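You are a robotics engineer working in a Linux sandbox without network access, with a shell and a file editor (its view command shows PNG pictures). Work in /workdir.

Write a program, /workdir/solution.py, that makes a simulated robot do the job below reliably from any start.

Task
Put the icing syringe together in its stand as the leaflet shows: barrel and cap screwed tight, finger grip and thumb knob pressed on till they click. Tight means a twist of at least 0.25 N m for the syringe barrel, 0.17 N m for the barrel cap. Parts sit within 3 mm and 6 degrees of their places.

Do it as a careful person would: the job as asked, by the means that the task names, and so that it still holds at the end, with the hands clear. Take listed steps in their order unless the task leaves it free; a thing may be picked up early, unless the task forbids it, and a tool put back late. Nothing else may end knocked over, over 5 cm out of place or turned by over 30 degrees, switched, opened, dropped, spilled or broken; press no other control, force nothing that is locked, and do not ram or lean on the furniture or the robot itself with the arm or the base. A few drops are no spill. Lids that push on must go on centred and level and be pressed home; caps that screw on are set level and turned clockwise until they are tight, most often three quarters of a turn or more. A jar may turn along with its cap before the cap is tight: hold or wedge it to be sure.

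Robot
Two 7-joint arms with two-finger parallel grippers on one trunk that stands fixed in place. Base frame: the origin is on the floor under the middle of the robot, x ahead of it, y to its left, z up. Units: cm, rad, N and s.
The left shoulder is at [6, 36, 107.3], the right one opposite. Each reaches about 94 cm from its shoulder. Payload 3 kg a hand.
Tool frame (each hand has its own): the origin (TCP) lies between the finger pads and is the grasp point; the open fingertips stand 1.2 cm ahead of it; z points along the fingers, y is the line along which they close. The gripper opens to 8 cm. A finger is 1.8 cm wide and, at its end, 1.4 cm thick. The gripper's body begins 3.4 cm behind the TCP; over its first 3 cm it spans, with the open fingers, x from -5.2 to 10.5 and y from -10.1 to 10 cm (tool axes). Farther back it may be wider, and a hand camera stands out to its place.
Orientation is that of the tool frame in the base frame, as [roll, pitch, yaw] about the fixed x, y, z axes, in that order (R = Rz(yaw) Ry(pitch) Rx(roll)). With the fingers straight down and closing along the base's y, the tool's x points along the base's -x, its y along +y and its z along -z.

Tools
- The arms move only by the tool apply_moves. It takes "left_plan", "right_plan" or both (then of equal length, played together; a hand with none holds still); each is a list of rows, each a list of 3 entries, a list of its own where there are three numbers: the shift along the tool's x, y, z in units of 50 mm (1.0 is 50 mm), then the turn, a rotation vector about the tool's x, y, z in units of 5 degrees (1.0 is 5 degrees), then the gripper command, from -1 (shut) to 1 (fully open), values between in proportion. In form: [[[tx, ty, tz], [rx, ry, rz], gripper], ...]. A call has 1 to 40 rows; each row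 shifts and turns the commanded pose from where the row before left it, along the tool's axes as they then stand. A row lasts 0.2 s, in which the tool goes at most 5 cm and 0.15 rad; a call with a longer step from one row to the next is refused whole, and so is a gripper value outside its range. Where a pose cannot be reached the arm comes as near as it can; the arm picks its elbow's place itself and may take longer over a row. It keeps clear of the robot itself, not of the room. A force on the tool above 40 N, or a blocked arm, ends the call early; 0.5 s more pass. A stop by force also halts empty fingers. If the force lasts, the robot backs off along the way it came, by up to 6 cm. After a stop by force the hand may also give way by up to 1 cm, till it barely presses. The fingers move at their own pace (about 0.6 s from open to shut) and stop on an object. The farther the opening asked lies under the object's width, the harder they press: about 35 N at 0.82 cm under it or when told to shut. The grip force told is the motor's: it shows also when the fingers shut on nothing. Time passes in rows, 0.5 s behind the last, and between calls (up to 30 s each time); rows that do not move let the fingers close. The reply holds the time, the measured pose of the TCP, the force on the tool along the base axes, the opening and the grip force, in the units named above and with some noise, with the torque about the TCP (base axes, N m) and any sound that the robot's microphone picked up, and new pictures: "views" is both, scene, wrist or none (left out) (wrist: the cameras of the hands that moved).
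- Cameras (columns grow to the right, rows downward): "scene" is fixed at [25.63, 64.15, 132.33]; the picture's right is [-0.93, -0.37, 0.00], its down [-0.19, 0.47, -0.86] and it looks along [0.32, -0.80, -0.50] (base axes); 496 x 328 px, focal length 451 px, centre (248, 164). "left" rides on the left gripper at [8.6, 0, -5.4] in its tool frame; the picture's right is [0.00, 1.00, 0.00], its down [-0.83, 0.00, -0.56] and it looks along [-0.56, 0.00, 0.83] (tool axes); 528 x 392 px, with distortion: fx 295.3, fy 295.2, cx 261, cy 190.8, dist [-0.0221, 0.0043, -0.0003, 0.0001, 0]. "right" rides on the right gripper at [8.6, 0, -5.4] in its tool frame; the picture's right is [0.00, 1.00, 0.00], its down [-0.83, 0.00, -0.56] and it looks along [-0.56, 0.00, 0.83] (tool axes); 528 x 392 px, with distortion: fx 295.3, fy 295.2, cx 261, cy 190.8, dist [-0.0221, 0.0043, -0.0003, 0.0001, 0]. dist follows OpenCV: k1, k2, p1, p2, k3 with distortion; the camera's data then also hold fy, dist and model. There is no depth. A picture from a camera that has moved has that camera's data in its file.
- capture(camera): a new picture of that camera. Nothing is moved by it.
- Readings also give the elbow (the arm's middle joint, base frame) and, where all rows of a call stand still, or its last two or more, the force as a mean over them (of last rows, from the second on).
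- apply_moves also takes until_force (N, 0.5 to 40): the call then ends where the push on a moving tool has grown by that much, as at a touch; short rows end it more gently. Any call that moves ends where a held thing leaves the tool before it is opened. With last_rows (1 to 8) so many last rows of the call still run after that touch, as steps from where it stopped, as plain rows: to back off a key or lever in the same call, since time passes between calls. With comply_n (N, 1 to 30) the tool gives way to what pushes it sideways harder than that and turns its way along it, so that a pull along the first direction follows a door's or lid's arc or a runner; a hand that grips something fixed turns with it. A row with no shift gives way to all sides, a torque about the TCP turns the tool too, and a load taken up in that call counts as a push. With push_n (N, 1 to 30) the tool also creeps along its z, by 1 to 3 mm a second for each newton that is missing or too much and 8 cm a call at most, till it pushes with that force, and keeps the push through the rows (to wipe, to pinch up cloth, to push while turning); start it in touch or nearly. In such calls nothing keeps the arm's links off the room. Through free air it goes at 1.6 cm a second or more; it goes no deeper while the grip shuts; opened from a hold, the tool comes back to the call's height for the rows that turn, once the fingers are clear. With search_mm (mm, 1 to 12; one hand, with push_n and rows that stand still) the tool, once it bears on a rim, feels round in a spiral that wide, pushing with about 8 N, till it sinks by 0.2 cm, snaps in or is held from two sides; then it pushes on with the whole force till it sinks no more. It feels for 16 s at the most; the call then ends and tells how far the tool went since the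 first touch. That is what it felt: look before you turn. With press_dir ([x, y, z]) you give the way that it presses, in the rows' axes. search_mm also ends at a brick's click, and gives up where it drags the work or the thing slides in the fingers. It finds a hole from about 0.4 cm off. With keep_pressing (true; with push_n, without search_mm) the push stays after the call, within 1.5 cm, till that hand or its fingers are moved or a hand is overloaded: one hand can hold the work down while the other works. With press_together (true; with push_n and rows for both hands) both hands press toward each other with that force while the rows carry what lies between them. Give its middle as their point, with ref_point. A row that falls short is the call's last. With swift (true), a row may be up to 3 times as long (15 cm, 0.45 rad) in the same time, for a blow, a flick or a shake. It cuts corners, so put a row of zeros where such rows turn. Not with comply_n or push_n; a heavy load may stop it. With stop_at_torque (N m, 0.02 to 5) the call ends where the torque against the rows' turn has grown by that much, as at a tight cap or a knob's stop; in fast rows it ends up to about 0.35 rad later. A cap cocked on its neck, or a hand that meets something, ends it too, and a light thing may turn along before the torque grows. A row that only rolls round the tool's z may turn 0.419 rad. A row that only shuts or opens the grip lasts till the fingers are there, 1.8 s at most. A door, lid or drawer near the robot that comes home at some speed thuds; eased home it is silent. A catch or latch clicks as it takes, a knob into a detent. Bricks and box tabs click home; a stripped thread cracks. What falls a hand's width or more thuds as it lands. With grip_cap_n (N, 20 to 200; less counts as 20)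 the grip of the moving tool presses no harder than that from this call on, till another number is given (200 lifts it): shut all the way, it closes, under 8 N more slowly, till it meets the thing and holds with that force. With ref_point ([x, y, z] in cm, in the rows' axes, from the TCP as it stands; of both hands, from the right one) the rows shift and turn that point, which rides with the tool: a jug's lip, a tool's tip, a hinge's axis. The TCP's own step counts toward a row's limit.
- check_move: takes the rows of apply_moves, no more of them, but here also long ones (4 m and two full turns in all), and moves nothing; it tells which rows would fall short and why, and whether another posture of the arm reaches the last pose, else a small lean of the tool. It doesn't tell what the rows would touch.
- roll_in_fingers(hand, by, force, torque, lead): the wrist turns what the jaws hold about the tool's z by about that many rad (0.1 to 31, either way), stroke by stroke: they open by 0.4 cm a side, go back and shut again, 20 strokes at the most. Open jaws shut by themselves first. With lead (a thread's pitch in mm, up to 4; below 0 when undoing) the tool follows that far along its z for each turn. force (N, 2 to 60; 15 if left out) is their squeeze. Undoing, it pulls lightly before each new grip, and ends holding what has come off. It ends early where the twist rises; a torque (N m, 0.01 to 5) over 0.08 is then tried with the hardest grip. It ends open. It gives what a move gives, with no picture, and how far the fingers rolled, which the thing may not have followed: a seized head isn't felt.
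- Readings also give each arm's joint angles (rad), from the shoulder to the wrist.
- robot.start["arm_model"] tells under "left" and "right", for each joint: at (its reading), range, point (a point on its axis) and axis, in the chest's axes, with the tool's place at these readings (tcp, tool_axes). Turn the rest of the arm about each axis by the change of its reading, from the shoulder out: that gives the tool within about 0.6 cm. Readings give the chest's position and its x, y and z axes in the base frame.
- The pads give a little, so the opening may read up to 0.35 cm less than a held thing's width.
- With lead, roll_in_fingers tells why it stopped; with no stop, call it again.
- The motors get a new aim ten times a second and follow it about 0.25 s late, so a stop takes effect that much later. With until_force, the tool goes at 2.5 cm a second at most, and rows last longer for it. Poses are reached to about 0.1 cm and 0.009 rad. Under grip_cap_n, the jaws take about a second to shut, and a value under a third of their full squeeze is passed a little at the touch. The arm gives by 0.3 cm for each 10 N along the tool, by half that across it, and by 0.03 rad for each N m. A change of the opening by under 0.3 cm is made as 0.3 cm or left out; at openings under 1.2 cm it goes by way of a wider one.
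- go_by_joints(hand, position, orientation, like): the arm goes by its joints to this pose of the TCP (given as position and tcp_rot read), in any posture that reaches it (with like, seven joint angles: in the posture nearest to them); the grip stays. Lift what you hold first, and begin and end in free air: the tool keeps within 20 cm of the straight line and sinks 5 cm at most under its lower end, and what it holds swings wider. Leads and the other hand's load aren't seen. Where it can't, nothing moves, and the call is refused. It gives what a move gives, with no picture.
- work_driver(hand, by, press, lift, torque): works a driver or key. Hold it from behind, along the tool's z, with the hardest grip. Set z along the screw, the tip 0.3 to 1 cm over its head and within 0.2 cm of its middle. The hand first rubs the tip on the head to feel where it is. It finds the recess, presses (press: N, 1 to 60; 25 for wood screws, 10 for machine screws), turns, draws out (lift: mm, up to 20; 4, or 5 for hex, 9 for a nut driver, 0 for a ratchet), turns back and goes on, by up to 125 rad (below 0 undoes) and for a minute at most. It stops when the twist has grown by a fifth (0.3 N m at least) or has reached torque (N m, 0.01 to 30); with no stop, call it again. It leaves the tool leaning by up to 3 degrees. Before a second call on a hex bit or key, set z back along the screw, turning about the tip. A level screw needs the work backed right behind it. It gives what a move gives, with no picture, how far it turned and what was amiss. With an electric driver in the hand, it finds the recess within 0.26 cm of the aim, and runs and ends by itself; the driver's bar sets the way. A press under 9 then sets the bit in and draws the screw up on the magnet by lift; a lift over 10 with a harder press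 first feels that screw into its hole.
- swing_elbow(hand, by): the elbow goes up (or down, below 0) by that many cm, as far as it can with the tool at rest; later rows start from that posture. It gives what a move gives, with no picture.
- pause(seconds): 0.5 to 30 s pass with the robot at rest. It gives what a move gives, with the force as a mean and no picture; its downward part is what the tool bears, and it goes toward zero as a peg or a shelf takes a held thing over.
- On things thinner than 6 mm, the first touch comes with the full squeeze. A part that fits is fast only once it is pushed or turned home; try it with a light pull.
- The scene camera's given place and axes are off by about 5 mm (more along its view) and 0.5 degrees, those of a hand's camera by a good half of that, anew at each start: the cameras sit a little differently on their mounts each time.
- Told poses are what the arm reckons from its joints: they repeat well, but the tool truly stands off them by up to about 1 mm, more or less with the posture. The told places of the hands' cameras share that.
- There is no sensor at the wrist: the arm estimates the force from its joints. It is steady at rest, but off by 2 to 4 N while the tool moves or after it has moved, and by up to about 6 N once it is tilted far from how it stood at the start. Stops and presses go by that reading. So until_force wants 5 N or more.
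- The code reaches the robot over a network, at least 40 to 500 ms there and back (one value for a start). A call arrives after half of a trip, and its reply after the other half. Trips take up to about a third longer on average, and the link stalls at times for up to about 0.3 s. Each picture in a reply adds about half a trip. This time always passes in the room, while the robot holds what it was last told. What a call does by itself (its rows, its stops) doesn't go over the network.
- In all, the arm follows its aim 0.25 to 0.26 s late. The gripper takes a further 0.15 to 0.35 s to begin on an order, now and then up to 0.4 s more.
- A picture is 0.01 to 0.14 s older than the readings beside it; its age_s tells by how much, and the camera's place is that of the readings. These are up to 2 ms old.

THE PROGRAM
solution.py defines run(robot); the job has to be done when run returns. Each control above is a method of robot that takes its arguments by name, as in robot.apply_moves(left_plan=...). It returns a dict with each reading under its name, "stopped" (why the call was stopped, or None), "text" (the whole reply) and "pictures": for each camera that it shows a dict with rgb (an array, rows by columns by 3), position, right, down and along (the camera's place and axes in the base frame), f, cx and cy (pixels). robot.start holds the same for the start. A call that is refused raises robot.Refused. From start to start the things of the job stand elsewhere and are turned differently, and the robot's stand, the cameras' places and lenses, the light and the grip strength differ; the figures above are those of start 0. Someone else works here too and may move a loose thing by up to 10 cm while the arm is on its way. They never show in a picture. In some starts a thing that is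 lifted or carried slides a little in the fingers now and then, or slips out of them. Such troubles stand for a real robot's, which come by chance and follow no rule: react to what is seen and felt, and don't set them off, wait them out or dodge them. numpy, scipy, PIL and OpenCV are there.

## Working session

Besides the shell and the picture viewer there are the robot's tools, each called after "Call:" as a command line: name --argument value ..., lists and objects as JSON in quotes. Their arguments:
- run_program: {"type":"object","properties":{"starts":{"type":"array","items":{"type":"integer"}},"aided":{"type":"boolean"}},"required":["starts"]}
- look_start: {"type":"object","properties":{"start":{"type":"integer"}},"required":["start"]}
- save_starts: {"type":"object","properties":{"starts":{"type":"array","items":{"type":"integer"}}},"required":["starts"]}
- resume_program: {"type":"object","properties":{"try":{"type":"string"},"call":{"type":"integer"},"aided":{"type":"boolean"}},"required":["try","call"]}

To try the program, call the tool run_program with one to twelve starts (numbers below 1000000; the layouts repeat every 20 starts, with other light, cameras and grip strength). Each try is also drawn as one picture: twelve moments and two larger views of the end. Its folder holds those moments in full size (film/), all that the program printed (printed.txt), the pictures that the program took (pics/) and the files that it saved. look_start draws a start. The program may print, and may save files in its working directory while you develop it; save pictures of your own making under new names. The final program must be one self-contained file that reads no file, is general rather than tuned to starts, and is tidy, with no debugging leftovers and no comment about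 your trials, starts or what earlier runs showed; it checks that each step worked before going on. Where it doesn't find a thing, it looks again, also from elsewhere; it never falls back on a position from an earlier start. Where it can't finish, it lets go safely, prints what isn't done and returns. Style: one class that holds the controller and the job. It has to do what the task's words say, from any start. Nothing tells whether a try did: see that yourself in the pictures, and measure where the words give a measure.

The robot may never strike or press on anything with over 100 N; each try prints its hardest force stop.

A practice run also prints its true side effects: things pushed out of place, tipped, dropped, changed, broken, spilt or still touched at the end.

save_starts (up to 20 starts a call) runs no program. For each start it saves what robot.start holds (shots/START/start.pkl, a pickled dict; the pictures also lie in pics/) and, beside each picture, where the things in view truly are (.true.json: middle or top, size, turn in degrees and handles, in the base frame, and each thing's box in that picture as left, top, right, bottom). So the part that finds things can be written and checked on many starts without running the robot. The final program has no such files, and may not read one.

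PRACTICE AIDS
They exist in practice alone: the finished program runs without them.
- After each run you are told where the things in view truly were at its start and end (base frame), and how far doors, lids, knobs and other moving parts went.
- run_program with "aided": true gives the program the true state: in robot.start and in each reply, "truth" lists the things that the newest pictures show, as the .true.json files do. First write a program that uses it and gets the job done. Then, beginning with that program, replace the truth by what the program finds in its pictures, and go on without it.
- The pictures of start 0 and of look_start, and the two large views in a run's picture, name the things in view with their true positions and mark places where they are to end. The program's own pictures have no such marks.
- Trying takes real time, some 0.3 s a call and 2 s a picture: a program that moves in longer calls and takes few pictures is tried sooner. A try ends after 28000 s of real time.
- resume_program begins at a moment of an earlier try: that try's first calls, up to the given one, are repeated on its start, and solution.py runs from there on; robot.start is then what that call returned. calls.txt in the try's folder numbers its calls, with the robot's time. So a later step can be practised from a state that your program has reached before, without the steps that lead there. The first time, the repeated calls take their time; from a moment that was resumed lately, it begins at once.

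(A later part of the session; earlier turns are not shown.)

View /workdir/view/a.png

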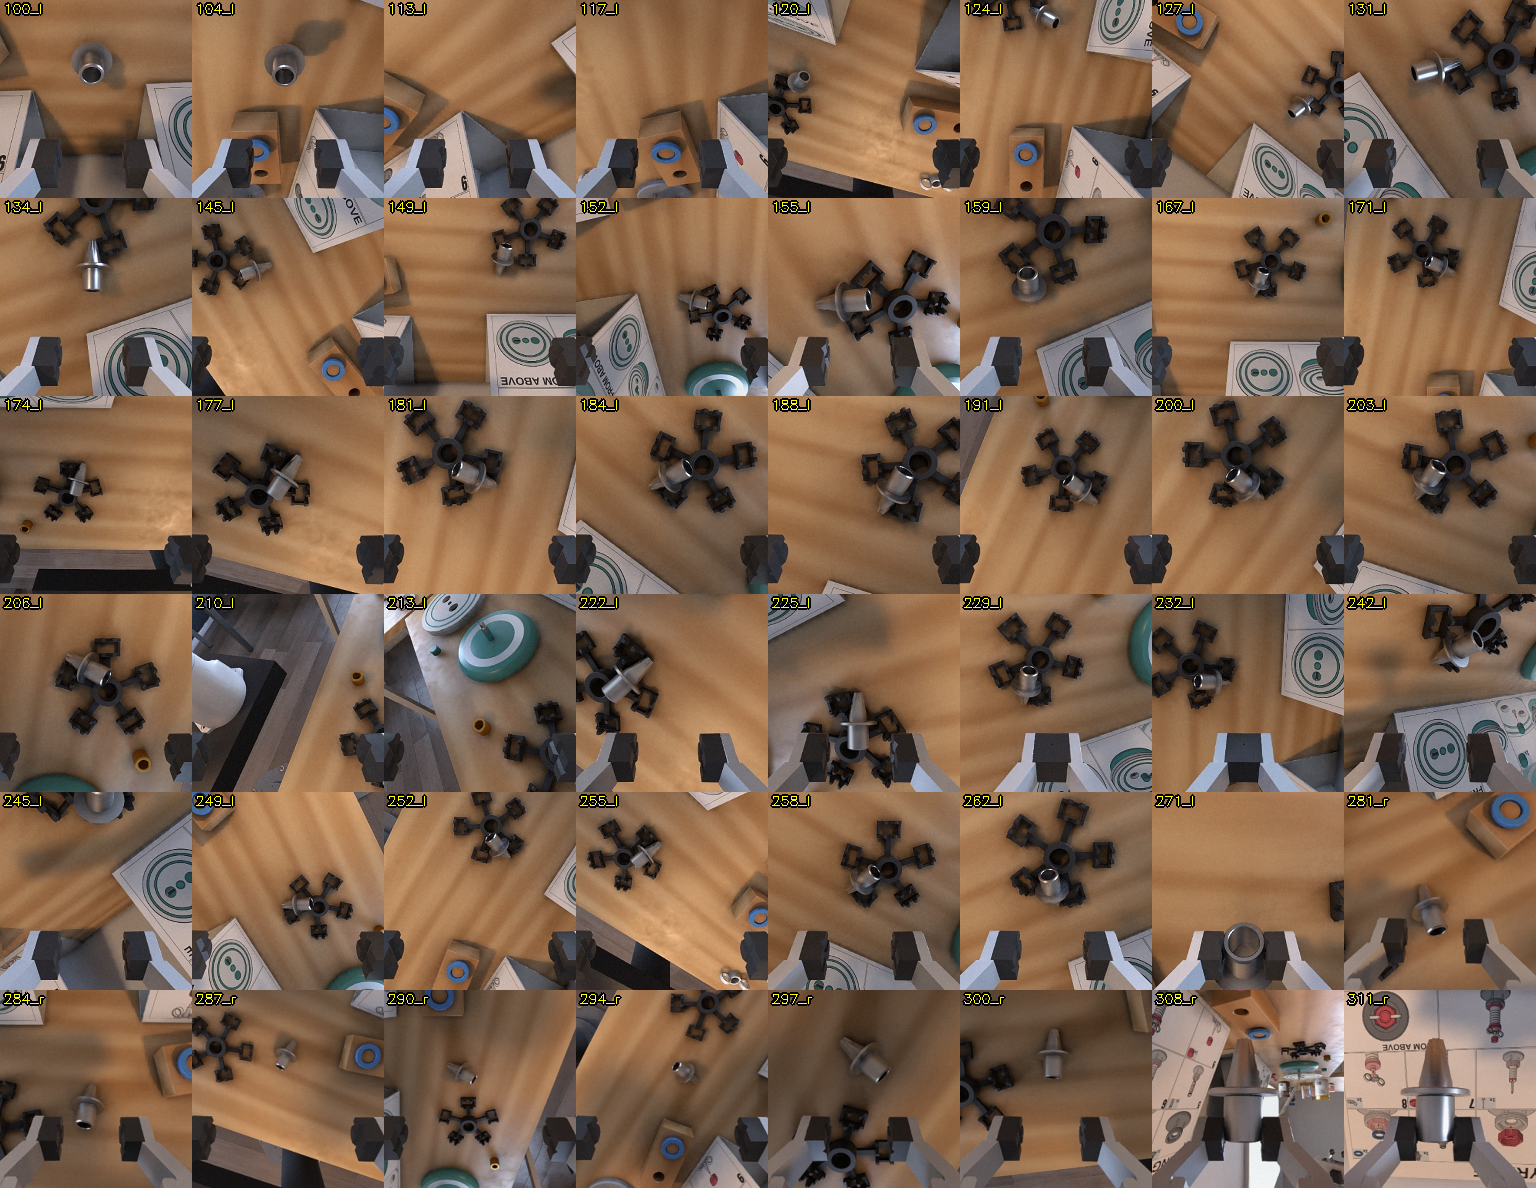

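View /workdir/view/b.png

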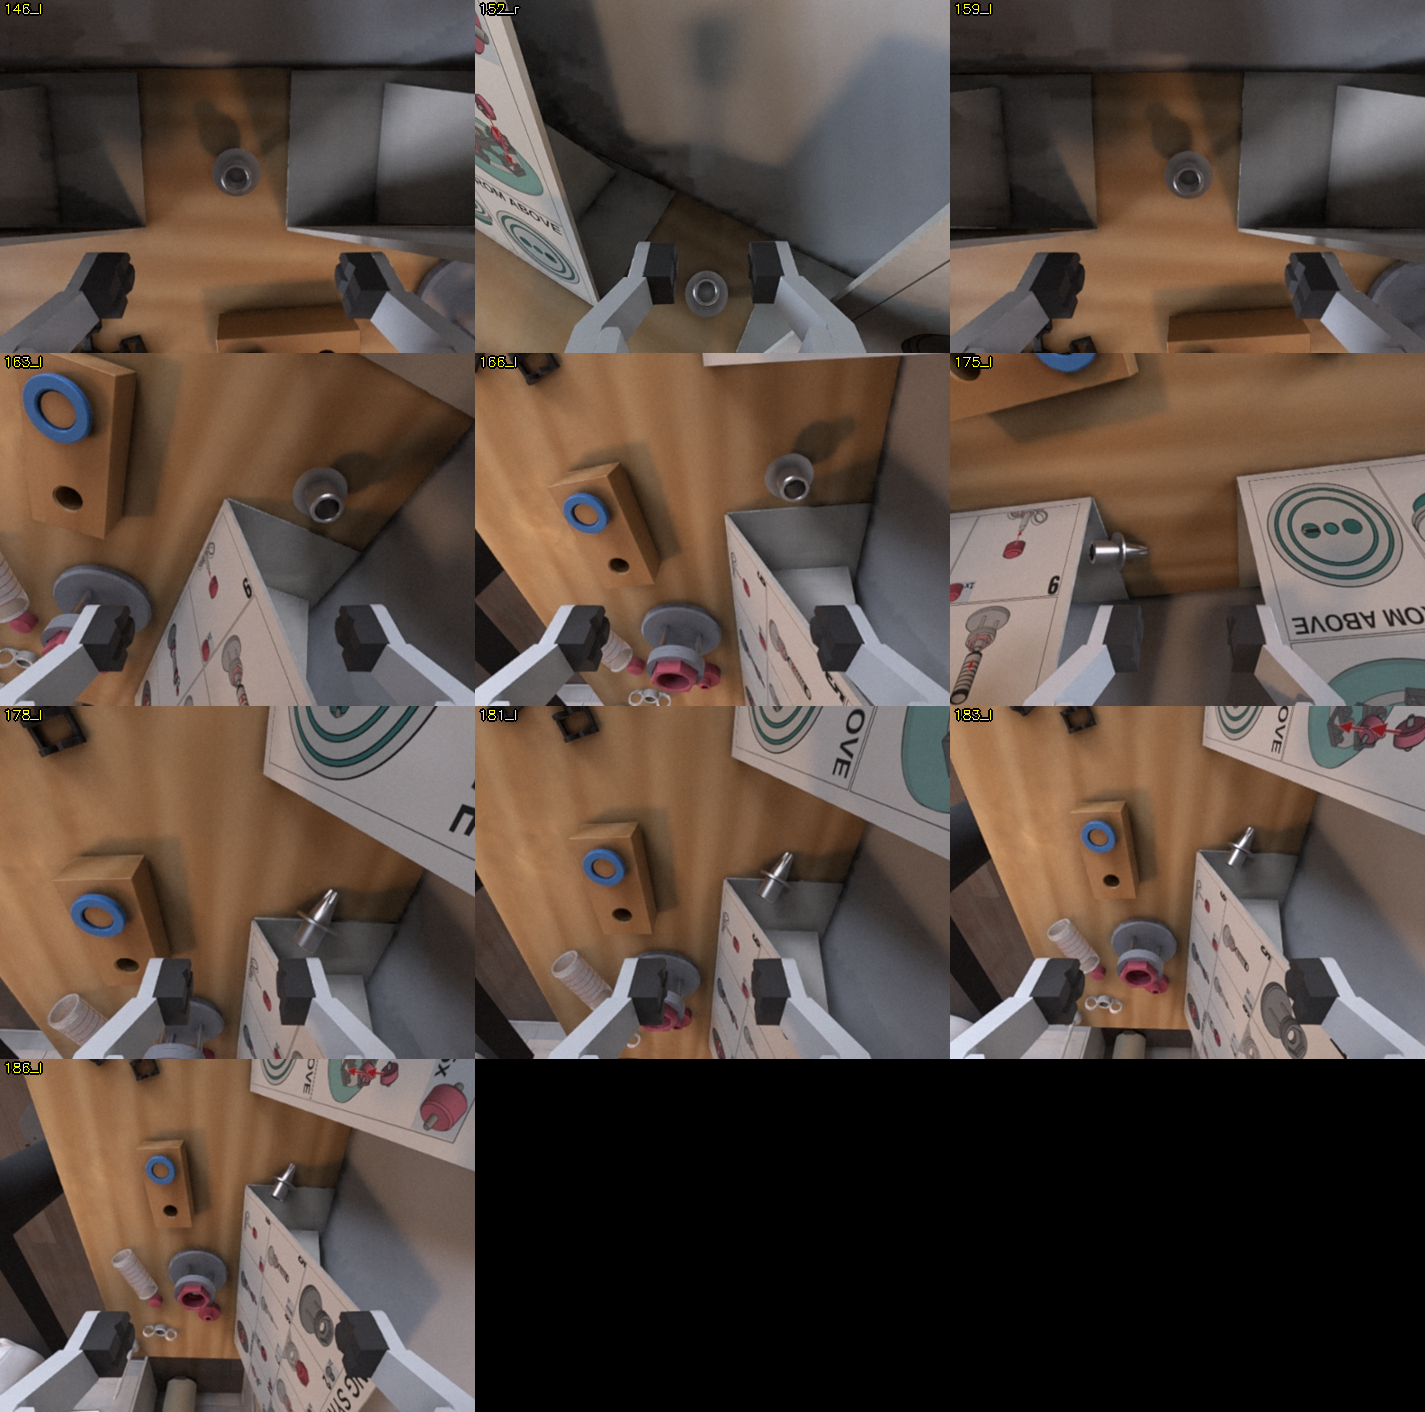

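```bash
cd /workdir && wc -l src/*.py solution.py && cat src/5_job.py
```

```text
   175 src/1_geometry.py
   216 src/2_vision.py
   250 src/3_finding.py
   162 src/4_arm.py
   984 src/5_job.py
  1787 solution.py
  3574 total


# ---------------------------------------------------------------- the job

def part(seat, mouth, holds, squeeze, tilts, slant=0, touch=6, short=0.35, play=0.28, shut=0):
    """seat, mouth: heights of its bottom over the table when it is home, and when it can first meet the rest.
    holds: (height of the gripped spot, how far the TCP stays behind it, width); the first is the one to put it in with,
    at up to slant degrees off its axis. The fingers close with the force squeeze, to the opening shut at the least.
    tilts: how it may be set down for a new grasp, the best first; from those under 60 it falls upright.
    It goes down till the force touch, and may then be short of its seat by short; when its step is done, by play."""
    return Record(seat=seat, mouth=mouth, holds=holds, squeeze=squeeze, tilts=tilts, slant=slant, touch=touch,
                  short=short, play=play, shut=shut)


SQUAT, TALL = (0, 15, 30, 45, 55, 90, 103), (0, 8, 15, 90)
CORNERS = 5.77  # the ring's width across its corners
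PARTS = {  # in the leaflet's order; the seal may stay high, for the barrel drives it home
    'ring': part(5.6, 6.5, [(1.65, 0.75, 5.0), (1.05, 0.6, 5.0), (1.05, 0.3, CORNERS)], 30, SQUAT, slant=30, touch=8),
    'nozzle': part(3.0, 6.0, [(5.2, 0.75, 2.08), (4.6, 0.5, 2.08)], 25, (64, 80), slant=75, short=1.4),
    'seal': part(6.3, 8.7, [(0.33, 1.0, 3.95)], 20, SQUAT, touch=19, short=2.7, play=1.55, shut=3.6),
    'barrel': part(6.87, 8.7, [(8.5, 0.5, 3.94), (7.0, 0.4, 3.94)], 32, TALL, short=1.75),
    'plunger': part(8.7, 16.9, [(11.4, 0.3, 1.0), (7.0, 0.7, 1.0), (4.5, 0.5, 1.0)], 25, TALL, short=1.0),
    'cap': part(15.7, 22.2, [(2.45, 0.85, 2.0), (0.8, 0.6, 5.0)], 200, SQUAT, short=1.1),
    'grip': part(17.3, 22.2, [(0.85, 0.85, 3.0)], 200, SQUAT, short=0.7),
    'knob': part(21.2, 22.2, [(1.0, 0.5, 2.8)], 200, SQUAT, short=0.6),
}
SNAPPED = ('grip', 'knob')
THREAD, PITCH = 900, 0.3  # degrees from where a thread takes to where it is home; its rise in one turn
FINGER_GAP = 1.2  # how much wider than a part the fingers open
TRIES = 12
MOVED = 14  # a thing that is gone from its place is first looked for within this distance
SURE, FAIR = 0.48, 0.33  # shares of a model's edges that a picture bears out


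class SyringeJob:
    """One hand works at a time while the other is parked. A step that fails raises RuntimeError and is tried again."""

    def __init__(self, robot):
        self.robot, self.now = robot, robot.start
        self.arms = {hand: make_arm(robot.start, hand) for hand in SIDE}
        self.cameras = {hand: Record(mount=np.eye(4), wood=None) for hand in SIDE}
        self.openings, self.hand = dict.fromkeys(SIDE, 8.0), 'right'
        self.things, self.leaflets, self.table, self.backdrop = {}, [], None, height_map(())
        self.load, self.carried, self.seated, self.fastened = None, set(), {}, set()
        self.turned = {'barrel': 0, 'cap': 0}
        self.failures, self.chance = 0, np.random.default_rng(0)

    # ------------------------------------------------------------ moving

    def reading(self, name):
        return np.array(self.now[f'{self.hand}_{name}'])

    def tool(self, hand=None):
        hand = hand or self.hand
        return frame(self.now[hand + '_position'], Rotation.from_euler('xyz', self.now[hand + '_tcp_rot']).as_matrix())

    def rows(self, poses):
        steps = np.linalg.inv([self.tool(), *poses[:-1]]) @ poses
        grip = self.openings[self.hand] / 4 - 1
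        return [[(s[:3, 3] / 5).tolist(), (np.degrees(log(s[:3, :3])) / 5).tolist(), grip] for s in steps]

    def rolls(self, degrees, count):
        """Rows that turn the tool about its own z; above 0 that is clockwise."""
        return [[[0, 0, 0], [0, 0, float(degrees) / count / 5], self.openings[self.hand] / 4 - 1]] * count

    def send(self, rows, **options):
        self.now = self.robot.apply_moves(**{self.hand + '_plan': rows}, **options)
        if self.load and not self.holding(self.load.width):
            name, self.load = self.load.name, None
            raise RuntimeError(f'the {name} slipped out of the fingers')

    def holding(self, width):
        return self.reading('gripper_force') > 0.8 and -0.25 - 0.08 * width < self.reading('opening') - width < 0.3

    def line(self, start, goal, step):
        """Poses after start up to goal, a row apart."""
        return pose_of(paced(stance(self.arms[self.hand], np.array([start, goal])), step))

    def move(self, poses):
        for first in range(0, len(poses), 40):
            chunk = poses[first:first + 40]
            self.send(self.rows(chunk))
            miss = np.linalg.inv(chunk[-1]) @ self.tool()
            if self.now['stopped'] or np.linalg.norm(miss[:3, 3]) > 1.5 or np.linalg.norm(log(miss[:3, :3])) > 0.06:
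                raise RuntimeError('the arm did not get where it was sent')

    def rise(self, by):
        """Straight up, slowly at first."""
        clear = raised(self.tool(), 1.5)
        self.move(np.concatenate([self.line(self.tool(), clear, 0.8), self.line(clear, raised(clear, by - 1.5), 3)]))

    def settle(self, goal):
        """Goes to a pose closely; a last short step downward takes the joints out of their dead band."""
        for _ in range(3):
            self.move(np.concatenate([self.line(self.tool(), raised(goal, 0.3), 2.5), [goal]]))
            if np.linalg.norm((self.tool() - goal)[:3, 3] * (1, 1, 0.25)) < 0.065:
                return

    def descend(self, goal, force, step=0.4):
        """Goes down till the goal or till it bears with this force; the greater that is, the more slowly."""
        poses = self.line(self.tool(), goal, min(step, 4 / force))
        for first in range(0, len(poses), 40):
            self.send(self.rows(poses[first:first + 40]), until_force=force)
            if self.now['stopped']:
                return

    def push(self, rows, force, **options):
        """Plays rows while pressing straight down."""
        self.send(rows, push_n=force, press_dir=(-self.tool()[2, :3]).tolist(), **options)

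    def set_opening(self, opening):
        self.load, self.openings[self.hand] = None, min(float(opening), 8.0)
        self.send(self.rolls(0, 1))

    def close_on(self, width, squeeze, shut=0):
        opening, self.openings[self.hand] = self.openings[self.hand], shut
        self.send(self.rolls(0, 1), grip_cap_n=squeeze)
        if not self.holding(width):
            self.set_opening(opening)
            raise RuntimeError('the fingers did not close on the part')

    def maps(self, without=(), margins=MARGINS):
        heights = height_map([t for name, t in self.things.items() if name not in without], self.backdrop)
        return [widened(heights, margin) for margin in margins]

    def cloud(self):
        """Points on the hand and its load, in the tool frame."""
        if not self.load:
            return hand_cloud(self.openings[self.hand])
        load = apply(self.load.hold, SHAPES[self.load.name].skin[::2])
        return np.concatenate([hand_cloud(self.load.width), load]).astype(np.float32)

    def rate(self, hand, poses, cloud, maps, reserve=0):
        """What each pose costs in room, joint margins and way to go; infinite where it cannot be taken.
        reserve is how far the wrist must then still be able to turn clockwise."""
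        cost = np.array([np.inf, 3, 1.2, 0.4, 0])[clearance(poses, cloud, maps)]
        free, arm = np.flatnonzero(cost < np.inf), self.arms[hand]
        if len(free):
            start, goals = stance(arm, self.tool(hand)), stance(arm, poses[free])
            joints, missing, links = postures(arm, self.now[hand + '_joint angles'], start, goals)
            margin = np.minimum(joints - arm.limits[:, 0], arm.limits[:, 1] - joints - (0, 0, 0, 0.1, 0, 0, 0)).min(1)
            margin = np.minimum(margin, np.radians(wrist_room(arm, joints)[0] - reserve))
            usable = (missing < 0.003) & (margin > 0.1) & (link_room(links, maps[0]) > 0)
            cost[free] += np.where(usable, 6 * ramp(-margin, -0.5, 0) ** 2, np.inf)
            cost[free] += 0.2 * abs(goals[:, 5] - start[5]) + 0.05 * np.maximum(0, -arm.side * goals[:, 1] - 10)
        return cost + min(self.failures, 4) * self.chance.random(len(poses))

    def cheapest(self, poses, cost):
        if cost.min() == np.inf:
            raise RuntimeError('there is no room for the hand')
        return poses[cost.argmin()]

    def way_to(self, goal):
        """Poses that lead to a goal, straight or by a bend, rising over what is in the way; a load is carried low.
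        Returns them, or None, and whether the arm would get there from another posture."""
        arm, cloud, (bare, *wide) = self.arms[self.hand], self.cloud(), self.maps(margins=(0, 2.25, 1.25))
        start, end = stance(arm, np.array([self.tool(), goal]))
        maps, verdict = np.maximum(np.clip(wide, TABLE + 2, TABLE + 31), bare), ''
        for heights, span in product(maps, ((0, 99), (0, 42), (48, 99))):
            corners = np.array([start, start, end, end])
            corners[1:3, 0] = np.clip(corners[1:3, 0], *span)
            way = np.array([start, *paced(corners, 1.2)])
            if self.load:
                way[1:-1, 2] = min(start[2], end[2])
            room = np.minimum(headroom(pose_of(way), cloud, [heights])[0],
                              link_room(postures(arm, self.reading('joint angles'), start, way)[2], heights) + 1)
            room[0] *= room[0] > -50  # it may begin right at the wall
            way[:, 2] = arch(way[:, 2] - np.minimum(room, 0), 1.2)
            if way[:, 2].max() > max(118, start[2] + 1, end[2] + 1):
                continue
            poses = pose_of(paced(np.array([start, *way, end]), 3.5 if self.load else 4.3))
            sparse = poses[::-1][::len(poses) // 40 + 1][::-1]
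            verdict = self.robot.check_move(**{self.hand + '_plan': self.rows(sparse)})['text']
            if 'fall short' not in verdict:
                return poses, True
        return None, 'another posture' in verdict

    def unwind(self):
        """Goes up as far as it can, and there brings the joints back from their ends to an easy posture."""
        self.send(self.rows(self.line(self.tool(), raised(self.tool(), max(0, 114 - self.tool()[2, 3])), 2)))
        if apply(self.tool(), self.cloud())[:, 2].min() > height_map(self.things.values()).max() + 5:
            self.now = self.robot.go_by_joints(hand=self.hand, position=[45, 30 * SIDE[self.hand], 114],
                                               orientation=[np.pi, 0, np.pi], like=EASY_POSTURE)

    def travel(self, goal, needed=True):
        """Goes to a pose, and tells whether it did; only one that is not needed may be left out."""
        poses, reachable = self.way_to(goal)
        if poses is None and reachable and needed:
            self.unwind()
            poses = self.way_to(goal)[0]
        if poses is not None:
            self.move(poses)
        elif needed:
            raise RuntimeError('there is no clear way for the arm')
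        return poses is not None

    def park(self):
        side = SIDE[self.hand]
        self.travel(pointing_down((34, 59 * side, 108), -55 * side, 15))

    def use(self, hand):
        if hand != self.hand:
            self.park()
            self.hand = hand

    # ------------------------------------------------------------ looking

    def look(self):
        picture = self.robot.capture(camera=self.hand)['pictures'][self.hand]
        held = [apply(self.load.hold, solid) for solid in SOLIDS[self.load.name]] if self.load else []
        return make_view(picture, self.cameras[self.hand], float(self.reading('opening')), self.tool(), held)

    def look_twice(self, pose, point):
        """Two views of a point under the hand: one from turned aside, if there is room, and one from over this pose."""
        cloud, maps, views = self.cloud(), self.maps(), []
        for choices in ((80, -80, 55, -55, 30, -30), (0,)):
            spins, lifts = np.array(list(product(choices, (0, 3, 6, 10, 16, -3, -5)))).T
            poses = frame(np.outer(lifts, Z)) @ spun(pose, point, spins)
            cost = self.rate(self.hand, poses, cloud, maps) - abs(spins) / 60 + (lifts / 7) ** 2 + 6 * (lifts < 0)
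            if cost.min() < np.inf or not spins.any():
                self.travel(self.cheapest(poses, cost))
                views.append(self.look())
        return views

    def look_round(self, point, distance, count):
        """Views of a point from well different sides."""
        yaws, tilts = np.array(list(product(range(0, 360, 20), (-10, -25)))).T
        poses = pointing_down((0, 0, 0), yaws, tilts)
        poses[:, :3, 3] = point - poses[:, :3, :3] @ (CAMERA_PLACE + distance * CAMERA_AXIS)
        cost, chosen, views = self.rate(self.hand, poses, self.cloud(), self.maps()), [], []
        while len(chosen) < count and cost.min() < np.inf:
            chosen.append(cost.argmin())
            cost[abs(wrap(yaws - yaws[chosen[-1]])) < 70] = np.inf
        now, then = (stance(self.arms[self.hand], p)[..., 5] for p in (self.tool(), poses[chosen]))
        for i in np.argsort(then)[::1 if not chosen or now < then.mean() else -1]:
            if self.travel(poses[chosen[i]], needed=False):
                views.append(self.look())
        return views or [self.look()]

    def look_at_stand(self):
        """Two views from over the stand, in which it is measured anew."""
        for _ in range(3):
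            if 'stand' not in self.things:
                self.find('stand')
            stand = self.things['stand']
            over = apply(stand.pose, (stand.shape.skin[:, 2].max() + 6) * Z)
            poses = pointing_down(over, heading(-self.tool()[:3, 0]) + np.arange(0, 360, 30))
            views = self.look_twice(self.cheapest(poses, self.rate(self.hand, poses, self.cloud(), self.maps())), over)
            if self.track('stand', views):
                return views
        raise RuntimeError('the stand is not where it seemed to be')

    def sweep(self):
        """Views of the whole table from above, with both hands."""
        views = []
        for hand in sorted(SIDE, key=lambda hand: hand != self.hand):
            self.use(hand)
            self.openings[hand] = 8.0
            for y in (50, 34, 18, 2) if hand == 'left' else (-36, -20, -4, 12):
                self.travel(pointing_down((53, y, 110), -90 * SIDE[hand], -22) @ frame(-CAMERA_PLACE))
                views.append(self.look())
        return views

    def others(self, name):
        """What may screen a thing from the cameras."""
        skipped = ('seal', 'holder') if name == 'seal' else (name,)
        return self.leaflets + [thing for thing in self.things.values() if thing.name not in skipped]

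    def search(self, name, views, least=FAIR, near=(0, 0), within=np.inf, enough=1.2 * SURE):
< truncated lines 278-685 >
...       break
        else:
            raise RuntimeError(f'there is no place to set the {load.name} down')
        self.travel(raised(rest, 2.5) @ np.linalg.inv(load.hold))
        self.check_hold([self.look()])
        self.descend(raised(rest, 1) @ np.linalg.inv(load.hold), 7)
        self.descend(raised(rest, -0.5) @ np.linalg.inv(load.hold), 5)
        self.set_opening(load.width + FINGER_GAP)
        self.things[load.name] = make_thing(load.name, rest, TUMBLED if tilt % 90 else RESTING)
        self.rise(6)

    # ------------------------------------------------------------ putting parts in

    def stack_shape(self):
        """The stand with the parts that are in it."""
        parts = [apply(place, solid) for name, place in self.seated.items() for solid in SOLIDS[name]]
        return shape(SOLIDS['stand'] + parts)

    def note_seated(self, name, spin):
        self.things.pop(name, None)
        self.seated[name] = frame(PARTS[name].seat * Z, turn(Z, spin))
        self.things['stand'].shape = self.stack_shape()

    def unseat(self, name):
        del self.seated[name]
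        self.things['stand'].shape = self.stack_shape()

    def rod_tip(self, views):
        """Where the plunger's tip is; its rod may lean a little."""
        rod = make_thing('rod', self.seat_pose('knob', 0) @ frame(0.95 * Z), (0.2, 0.2, 0.1, 1, 1, 1))
        fit([rod], views, (), (6, 4, 2.5, 1.5, 1))
        return rod.pose[:2, 3]

    def insert(self, name):
        """Brings the held part over the stand and lowers it till it bears."""
        spec, load = PARTS[name], self.load
        for _ in range(4):
            if 'stand' not in self.things:
                self.find('stand')
            if not self.load:
                raise RuntimeError('the stand was moved')
            spin, cost = self.seat_spin(name, self.hand, load.hold, load.width)
            if cost == np.inf:
                self.set_down()
                raise RuntimeError(f'this hand cannot put the {name} in')
            over = raised(self.seat_pose(name, spin), spec.mouth - spec.seat + (4.2 if name == 'nozzle' else 2.5))
            views = self.look_twice(over @ np.linalg.inv(load.hold), over[:3, 3])
            self.check_hold(views)
            if self.track('stand', views):
                break
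        else:
            raise RuntimeError('the stand is not where it seemed to be')
        seat = self.seat_pose(name, spin)
        if name in ('cap', 'knob'):
            seat[:2, 3] = self.rod_tip(views)
        goal = seat @ np.linalg.inv(load.hold)
        self.settle(raised(goal, spec.mouth - spec.seat + 0.6))
        load.tried += 1
        self.descend(raised(goal, -0.4 - spec.touch / 15), spec.touch)
        if not self.now['stopped']:
            raise RuntimeError(f'the stand is not under the {name}')
        if self.height_over_seat() > spec.short:
            self.push(self.rolls(0, 4), 10, search_mm=3)
            self.descend(raised(self.tool(), -self.height_over_seat() - 0.5), spec.touch)
        if self.height_over_seat() > spec.short:
            raise RuntimeError(f'the {name} did not go in')
        if name in SNAPPED:
            self.press_home(name)
        self.note_seated(name, spin)
        if name == 'ring' and not self.failures:
            self.offset_stand()

    def offset_stand(self):
        """Tightening will drag the stand clockwise, so the ring first turns it a little the other way."""
        stand = self.things['stand']
        self.send(self.rows(spun(self.tool(), stand.pose[:3, 3], [4, 8, 12])))
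        stand.pose = spun(stand.pose, stand.pose[:3, 3], 10)

    def height_over_seat(self):
        return (self.tool() @ self.load.hold)[2, 3] - TABLE - PARTS[self.load.name].seat

    def press_home(self, name):
        """Presses on till the part clicks."""
        for force in (28, 34):
            self.descend(raised(self.tool(), -0.6 - force / 15), force)
            if 'snap' in self.now['text']:
                return self.fastened.add(name)

    def press_with_tips(self, name):
        """Presses a part that sits too high with the fingertips, one on each side of the stand's axis."""
        self.openings[self.hand] = 2.3 if name == 'seal' else 1.3
        self.look_at_stand()
        seat = self.seat_pose(name, heading(self.seated[name][:3, 0]))
        top = {'seal': 1.9, 'grip': 1.15}.get(name, SHAPES[name].skin[:, 2].max())
        yaws = heading(seat[:3, 0]) + np.arange(0, 360, LOOKS[name][1] or 30)
        poses = pointing_down(apply(seat, (top + 3.2) * Z), yaws)
        pose = self.cheapest(poses, self.rate(self.hand, poses, self.cloud(), self.maps(['stand'])))
        self.travel(raised(pose, 5))
        self.settle(pose)
        self.descend(raised(pose, -2.3), 8)
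        self.press_home(name)
        self.rise(7)

    def mount(self, name):
        """Fetches a part and puts it in its place. It is set down for a new grasp where the first does not serve, or
        where it twice did not go in."""
        for _ in range(5):
            if name not in self.things and not self.load:
                self.find(name)
            if name in self.things and self.is_home(self.things[name], PARTS[name].short + 0.2):
                return self.note_seated(name, heading(self.things[name].pose[:3, 0] @ self.seat_pose(name, 0)[:3, :3]))
            if not self.load:
                self.pick(name)
            if self.load.rest is None and self.load.tried < 2:
                return self.insert(name)
            self.set_down()
        raise RuntimeError(f'the {name} could not be brought upright')

    # ------------------------------------------------------------ screwing

    def steady_twist(self):
        self.now = self.robot.pause(seconds=0.5)
        return self.reading('wrist_torque')[2]

    def twist(self, rows, width, push):
        """Turns what the fingers hold while pressing the stand onto the table, and lets go.
        Returns the twist that it bore, against the reading with open fingers."""
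        self.push(self.rolls(0, 5), push)
        self.push(rows(), push)
        if self.now['stopped']:
            raise RuntimeError('the turn was stopped')
        loaded = self.steady_twist()
        self.set_opening(width + FINGER_GAP)
        return loaded - self.steady_twist()

    def stroke(self, name, axis, degrees, push):
        """One clockwise stroke of the wrist on a part that stands on its thread; returns the twist at its end."""
        spec, arm = PARTS[name], self.arms[self.hand]
        height, behind, width = spec.holds[0]
        if not self.load:
            ahead, back = wrist_room(arm, self.reading('joint angles')) - 25
            if ahead < degrees:
                back = min(back, max(degrees, 120) - ahead)
                self.send(self.rows(raised(self.tool(), 1)[None]) + self.rolls(-back, int(back / 22) + 1))
            lift = spec.seat + height + behind + PITCH * max(0, THREAD - self.turned[name]) / 360
            self.settle(pointing_down((*axis, TABLE + lift), heading(-self.tool()[:3, 0])))
            self.close_on(width, spec.squeeze)
        if name == 'barrel' and not self.turned[name]:  # it has to press the seal in before its thread takes
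            self.push(self.rolls(0, 12), 27)
        degrees = min(degrees, wrist_room(arm, self.reading('joint angles'))[0] - 25)
        twist = self.twist(lambda: self.rolls(degrees, int(degrees / (15 if degrees > 45 else 5)) + 1), width, push)
        self.turned[name] += degrees
        if twist < 0.12:  # a part that turns freely draws the fingers to its axis; one that they slip on does not
            axis[:] = self.tool()[:2, 3]
        return twist

    def reach_over(self, name):
        """Brings the open fingers down round a part that stands on its thread."""
        spec = PARTS[name]
        height, behind, width = spec.holds[0]
        self.openings[self.hand] = width + FINGER_GAP
        self.look_at_stand()
        goal = pointing_down(apply(self.seat_pose(name, 0), (height + behind + 0.8) * Z), heading(-self.tool()[:3, 0]))
        self.settle(raised(goal, 3.5))
        self.descend(goal, 7)
        if self.now['stopped']:
            raise RuntimeError(f'the fingers met something on their way to the {name}')

    def screw_barrel(self):
        if not self.load:
            self.reach_over('barrel')
        axis, firm = self.tool()[:2, 3], 0
        while firm < 2:
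            if self.turned['barrel'] > 1.6 * THREAD:
                self.unseat('barrel')
                raise RuntimeError('the barrel does not get tight')
            left = THREAD - 15 - self.turned['barrel']
            degrees, push = (min(left, 270), 14) if left > 20 and not firm else (13 if firm else 22, 18)
            firm += self.stroke('barrel', axis, degrees, push) > (0.27 if firm else 0.32)
        self.rise(8)

    def screw_cap(self):
        """The boss slips in the fingers before the cap is tight, so the last bit is done by the rim."""
        if self.turned['cap'] < THREAD + 30:
            if not self.load:
                self.reach_over('cap')
            axis = self.tool()[:2, 3]
            while self.turned['cap'] < THREAD + 30:
                self.stroke('cap', axis, max(40, min(THREAD + 40 - self.turned['cap'], 270)), 7)
            self.rise(7)
        if not self.tighten_cap():
            self.turned['cap'] = THREAD - 360
            raise RuntimeError('the cap does not get tight')

    def tighten_cap(self):
        """Short strokes on the cap's rim, with the hand aslant to clear the rod.
        The cap is tight when it bears the twist twice, or when it drags the pressed stand round with it."""
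        height, _, width = PARTS['cap'].holds[1]
        self.openings[self.hand] = width + FINGER_GAP
        self.look_at_stand()
        before, middle = self.things['stand'].pose, apply(self.seat_pose('cap', 0), height * Z)
        yaws, tilts = np.array(list(product(range(0, 360, 15), (-60, -70, 60, 70)))).T
        poses, cloud, maps = pointing_down(middle, yaws, tilts) @ frame(-0.3 * Z), self.cloud(), self.maps(['stand'])
        cost = sum(self.rate(self.hand, spun(poses, middle, spin), cloud, maps) for spin in (18, -12))
        cost[brushes(poses, width + FINGER_GAP, self.things['stand'])] = np.inf
        start, firm = self.cheapest(poses, cost), []
        self.travel(raised(start, 8))
        self.settle(raised(start, 2))
        self.descend(start, 7)
        while sum(firm) < 2 and len(firm) < 6:
            self.settle(spun(start, middle, 8 * (firm.count(False) % 3)))  # where they slip, the fingers try elsewhere
            self.close_on(width, 32)
            twist = self.twist(lambda: self.rows(spun(self.tool(), middle, [-3, -6, -9])), width, 11)
            firm.append(twist > 0.24)
        self.rise(8)
        if sum(firm) == 2:
            return True
        self.look_at_stand()
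        return difference(self.things['stand'], before)[1] > 3

    # ------------------------------------------------------------ checking

    def is_home(self, thing, above):
        """Whether a measured part stands on the stand's axis, upright, and no higher than this over its seat."""
        if 'stand' not in self.things:
            return False
        seat = aligned(self.seat_pose(thing.name, 0), thing.pose, 60 if thing.name == 'ring' else 0)
        shift, swing = difference(thing, raised(seat, self.things['stand'].pose[2, 3] - TABLE))
        if thing.name == 'seal':  # it may hang askew on the nozzle, so its highest point counts
            return np.linalg.norm(shift[:2]) < 0.6 and shift[2] + swing / 30 < above and swing < 40
        return np.linalg.norm(shift[:2]) < 0.35 and shift[2] < above and swing < 7

    def confirm(self, name):
        """Looks whether the newest part is home. If it is not even in, it counts as loose again, where it is seen."""
        views, spec = self.look_at_stand(), PARTS[name]
        place = self.seated[name]
        self.unseat(name)
        thing = make_thing(name, self.things['stand'].pose @ place, TUMBLED)
        fit([thing], views, self.others(name), (3, 2, 1.5, 1, 0.8))
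        if thing.match < 1.15 * SURE and name not in self.fastened:
            rival = self.search_seat(name, views)
            thing = rival if rival.match > thing.match + 0.08 and rival.score > FAIR else thing
        if name in self.fastened or thing.match > 0.8 * FAIR and self.is_home(thing, spec.short + 0.2):
            self.note_seated(name, heading(place[:3, 0]))
            return self.is_home(thing, spec.play)
        if thing.match > FAIR:
            self.things[name] = thing
        raise RuntimeError(f'the {name} is not in its place')

    # ------------------------------------------------------------ the whole

    def assemble(self, name):
        if name not in self.seated:
            self.mount(name)
            if name in self.turned:
                self.turned[name] = 0
        if name in self.turned and name not in self.fastened:
            self.screw_barrel() if name == 'barrel' else self.screw_cap()
            self.fastened.add(name)
        if self.load:
            self.set_opening(self.load.width + FINGER_GAP)
            self.rise(7)
        if not self.confirm(name) and name not in self.fastened:
            self.press_with_tips(name)
            if not self.confirm(name) and name not in self.fastened:
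                raise RuntimeError(f'the {name} sits too high')

    def draw_back(self):
        """Gets the hand clear after a failure; a part that is already in the stand is let go."""
        if self.load.name in self.seated if self.load else self.reading('gripper_force') > 4:
            self.set_opening(self.reading('opening') + FINGER_GAP)
        lift = np.clip(108 - self.tool()[2, 3], 0, 2 if self.load else 7)
        self.send(self.rows(self.line(self.tool(), raised(self.tool(), lift), 1)))

    def attempt(self, step, *arguments):
        """Does a step; after a failure it draws back and tries again, a little differently."""
        for self.failures in range(TRIES):
            try:
                if self.failures:
                    self.draw_back()
                return step(*arguments)
            except (RuntimeError, ValueError, self.robot.Refused) as error:
                trouble = error
        raise RuntimeError(trouble)

    def withdraw(self):
        self.draw_back()
        if self.load:
            self.set_down()
        self.park()

    def run(self):
        left = list(PARTS)
        try:
            self.attempt(self.survey)
            while left:
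                self.attempt(self.assemble, left[0])
                left.pop(0)
        except RuntimeError as error:
            print(f'Not done: {", ".join(left)}; {error}.')
        try:
            self.attempt(self.withdraw)
        except RuntimeError as error:
            print(f'Not done: parking the hand; {error}.')


def run(robot):
    SyringeJob(robot).run()
```

```bash
cd /workdir && cat src/4_arm.py
```

```text
# ---------------------------------------------------------------- room for the arm

SIDE = {'left': 1, 'right': -1}
DOWN = np.diag([-1.0, 1, -1])
CAMERA_PLACE, CAMERA_AXIS = np.array([8.6, 0, -5.4]), np.array([-0.56, 0, 0.83])
MAP_CORNER, MAP_CELL, MAP_SIZE = np.array([15.0, -70.0]), 0.25, (360, 640)
EASY_POSTURE = [0, -0.3, 0, 2.4, 0, 1, 0]
MARGINS = (0.25, 0.75, 1.25, 2.25)


def make_arm(start, hand):
    model, chest = start['arm_model'][hand], np.array(start['chest position'])
    return Record(side=SIDE[hand], zero=np.array(model['at']), limits=np.array(model['range']),
                  points=np.array(model['point']) + chest, axes=unit(np.array(model['axis'])),
                  tool=frame(np.array(model['tcp']) + chest, square(model['tool_axes'])))


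def forward(arm, joints):
    """For rows of joint angles: the tool's poses, and the joints' points and axes."""
    pose, points, axes = frame(np.zeros((len(joints), 3))), [], []
    for point, axis, change in zip(arm.points, arm.axes, (joints - arm.zero).T):
        points.append(pose[:, :3, :3] @ point + pose[:, :3, 3])
        axes.append(pose[:, :3, :3] @ axis)
        spin = exp(change[:, None] * axis)
        pose = pose @ frame(point - spin @ point, spin)
    return pose @ arm.tool, np.stack(points, 1), np.stack(axes, 1)


def postures(arm, joints, start, goals):
    """Follows the straight ways from one stance to many by damped least squares.
    Returns for each goal the joint angles, what is still missing, and points along the wrist and the forearm."""
    joints = np.tile(joints, (len(goals), 1))
    for share in np.minimum(np.arange(2, 27) // 2 / 8, 1):
        poses, (tool, points, axes) = pose_of(start + share * (goals - start)), forward(arm, joints)
        error = np.c_[(poses - tool)[:, :3, 3] / 30, log(poses[:, :3, :3] @ tool[:, :3, :3].swapaxes(1, 2))]
        slope = np.concatenate([np.cross(axes, tool[:, None, :3, 3] - points) / 30, axes], 2)
        step = (slope @ np.linalg.solve(slope.swapaxes(1, 2) @ slope + 0.002 * np.eye(6), error[..., None]))[..., 0]
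        joints = np.clip(joints + step / np.maximum(1, abs(step).max(1, keepdims=True) / 0.4), *arm.limits.T)
    elbow, wrist = points[:, 3], points[:, 4]
    bar = wrist - 8.5 * arm.side * axes[:, 5]  # the forearm's bar lies on the inner side of the wrist
    links = np.concatenate([np.linspace(wrist, elbow, 8), np.linspace(bar, (wrist + elbow) / 2, 4)])
    return joints, np.linalg.norm(error, axis=1), links


def wrist_room(arm, joints):
    """How far the last joint can still roll the tool clockwise, and how far back."""
    room = np.degrees([joints[..., 6] - arm.limits[6, 0], arm.limits[6, 1] - joints[..., 6]])
    return room[::-1] if arm.axes[6] @ arm.tool[:3, 2] > 0 else room


def stance(arm, poses):
    """Poses as position, lean from the vertical (two parts of a rotation vector) and yaw within the wrist's range."""
    ahead = poses[..., :3, 2]
    lean = unit(np.cross(-Z, ahead)) * np.arccos(np.clip(-ahead[..., 2:], -1, 1))
    level = exp(-lean) @ poses[..., :3, :3]
    centre = heading((poses[..., :3, 3] - arm.points[0]).T) - 45 * arm.side
    yaw = centre + wrap(heading(-level[..., 0].T) - centre)
    return np.concatenate([poses[..., :3, 3], lean[..., :2], np.radians(yaw)[..., None]], -1)


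def pose_of(stances):
    return frame(stances[..., :3], exp(stances[..., [3, 4, 4]] * (1, 1, 0)) @ exp(stances[..., 5:] * Z) @ DOWN)


def paced(corners, step):
    """Stances along a chain of corners, after the first, a row apart: at most step cm or a small turn."""
    change = np.diff(corners, axis=0)
    shifts, turns = np.linalg.norm(change[:, :3], axis=1), np.linalg.norm(change[:, 3:5], axis=1) + abs(change[:, 5])
    at = np.r_[0, np.cumsum(np.maximum(shifts / step, turns / 0.135) + 1e-9)]
    return np.column_stack([np.interp(np.linspace(0, at[-1], int(at[-1]) + 2)[1:], at, column) for column in corners.T])


def arch(heights, slope):
    """The lowest curve over these heights that rises and falls once, by at most slope from each to the next."""
    steps = np.arange(len(heights))
    heights = (heights - slope * abs(steps[:, None] - steps)).max(1)
    return np.minimum(np.maximum.accumulate(heights), np.maximum.accumulate(heights[::-1])[::-1])


def pointing_down(position, yaw, tilt=0):
    """Tool pose: at yaw 0 the camera is on the robot's side; a tilt above 0 points the fingers away from it."""
    return frame(position, turn(Z, yaw) @ turn(Y, -np.asarray(tilt, float)) @ DOWN)


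def raised(poses, by):
    return frame((0, 0, by)) @ poses


def spun(poses, point, degrees):
    """Poses turned about the vertical through a point."""
    return frame(point, turn(Z, degrees)) @ frame(-np.asarray(point)) @ poses


def map_cells(points):
    index = ((points[..., :2] - MAP_CORNER) / MAP_CELL + 0.5).astype(np.int32)
    return index[..., 0].clip(0, MAP_SIZE[0] - 1), index[..., 1].clip(0, MAP_SIZE[1] - 1)


def height_map(things, under=None):
    heights = np.full(MAP_SIZE, TABLE, np.float32) if under is None else under.copy()
    for thing in things:
        points = apply(thing.pose, thing.shape.skin)
        np.maximum.at(heights, map_cells(points), points[:, 2])
    return heights


def widened(heights, margin):
    """The map with everything that stands on the table grown by a margin."""
    size = 2 * int(round(margin / MAP_CELL)) + 1
    grown = cv2.dilate(heights, cv2.getStructuringElement(cv2.MORPH_ELLIPSE, (size, size)))
    return np.where(grown > TABLE + 0.05, grown + margin, np.float32(TABLE + 0.05))


@lru_cache
def hand_cloud(opening):
    solids = hand_solids(opening)
    return np.concatenate([skin(solids[:2], 0.45), skin(solids[2:6], 0.9), skin(solids[6:], 1.4)]).astype(np.float32)


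def lowest_tip(axes, opening):
    """For each of the tool's orientations: where the lowest spot of the lower finger's end lies from the TCP.
    Shut fingers count as one."""
    corners = np.array(list(product((-0.95, 0.95), (opening / 2 if opening else -1.45, opening / 2 + 1.45), [1.2])))
    corners = (corners * np.where(axes[:, 2, 1, None, None] > 0, (1, -1, 1), 1)) @ axes.swapaxes(1, 2)
    lowest = corners[..., 2].min(1)
    weights = np.exp(4 * (lowest[:, None] - corners[..., 2]))[..., None]
    return np.c_[(weights * corners[..., :2]).sum(1) / weights.sum(1), lowest]


def headroom(poses, cloud, maps):
    """For each map and each pose: how far the cloud stays above the map."""
    room = np.zeros((len(maps), len(poses)))
    for first in range(0, len(poses), 100):
        part = poses[first:first + 100].astype(np.float32)
        points = cloud @ part[:, :3, :3].swapaxes(1, 2) + part[:, None, :3, 3]
        cells = map_cells(points)
        room[:, first:first + 100] = [(points[..., 2] - heights[cells]).min(1) for heights in maps]
    return room


def clearance(poses, cloud, maps):
    """For each pose, how many of the maps the cloud stays above."""
    return (headroom(poses, cloud, maps) > 0).sum(0)


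def link_room(links, heights):
    """For each posture: how far the wrist and the forearm stay above a map."""
    return (links[..., 2] - 6.5 - cv2.dilate(heights, np.ones((45, 45)))[map_cells(links)]).min(0)


def brushes(poses, opening, thing):
    """For each pose: whether the hand would touch a thing on its way down to it."""
    points = apply(thing.pose, thing.shape.skin[::3])
    points = (points - np.arange(0, 5, 0.4)[:, None, None] * Z).reshape(-1, 3).astype(np.float32)
    boxes = np.float32([(solid.min((0, 1)) - 0.12, solid.max((0, 1)) + 0.12) for solid in hand_solids(opening)[:6]])
    touched = []
    for pose in np.float32(poses):
        local = np.ascontiguousarray(((points - pose[:3, 3]) @ pose[:3, :3]).T)
        touched.append(any(((local > low) & (local < high)).all(0).any() for low, high in boxes[..., None]))
    return np.array(touched, bool)
```

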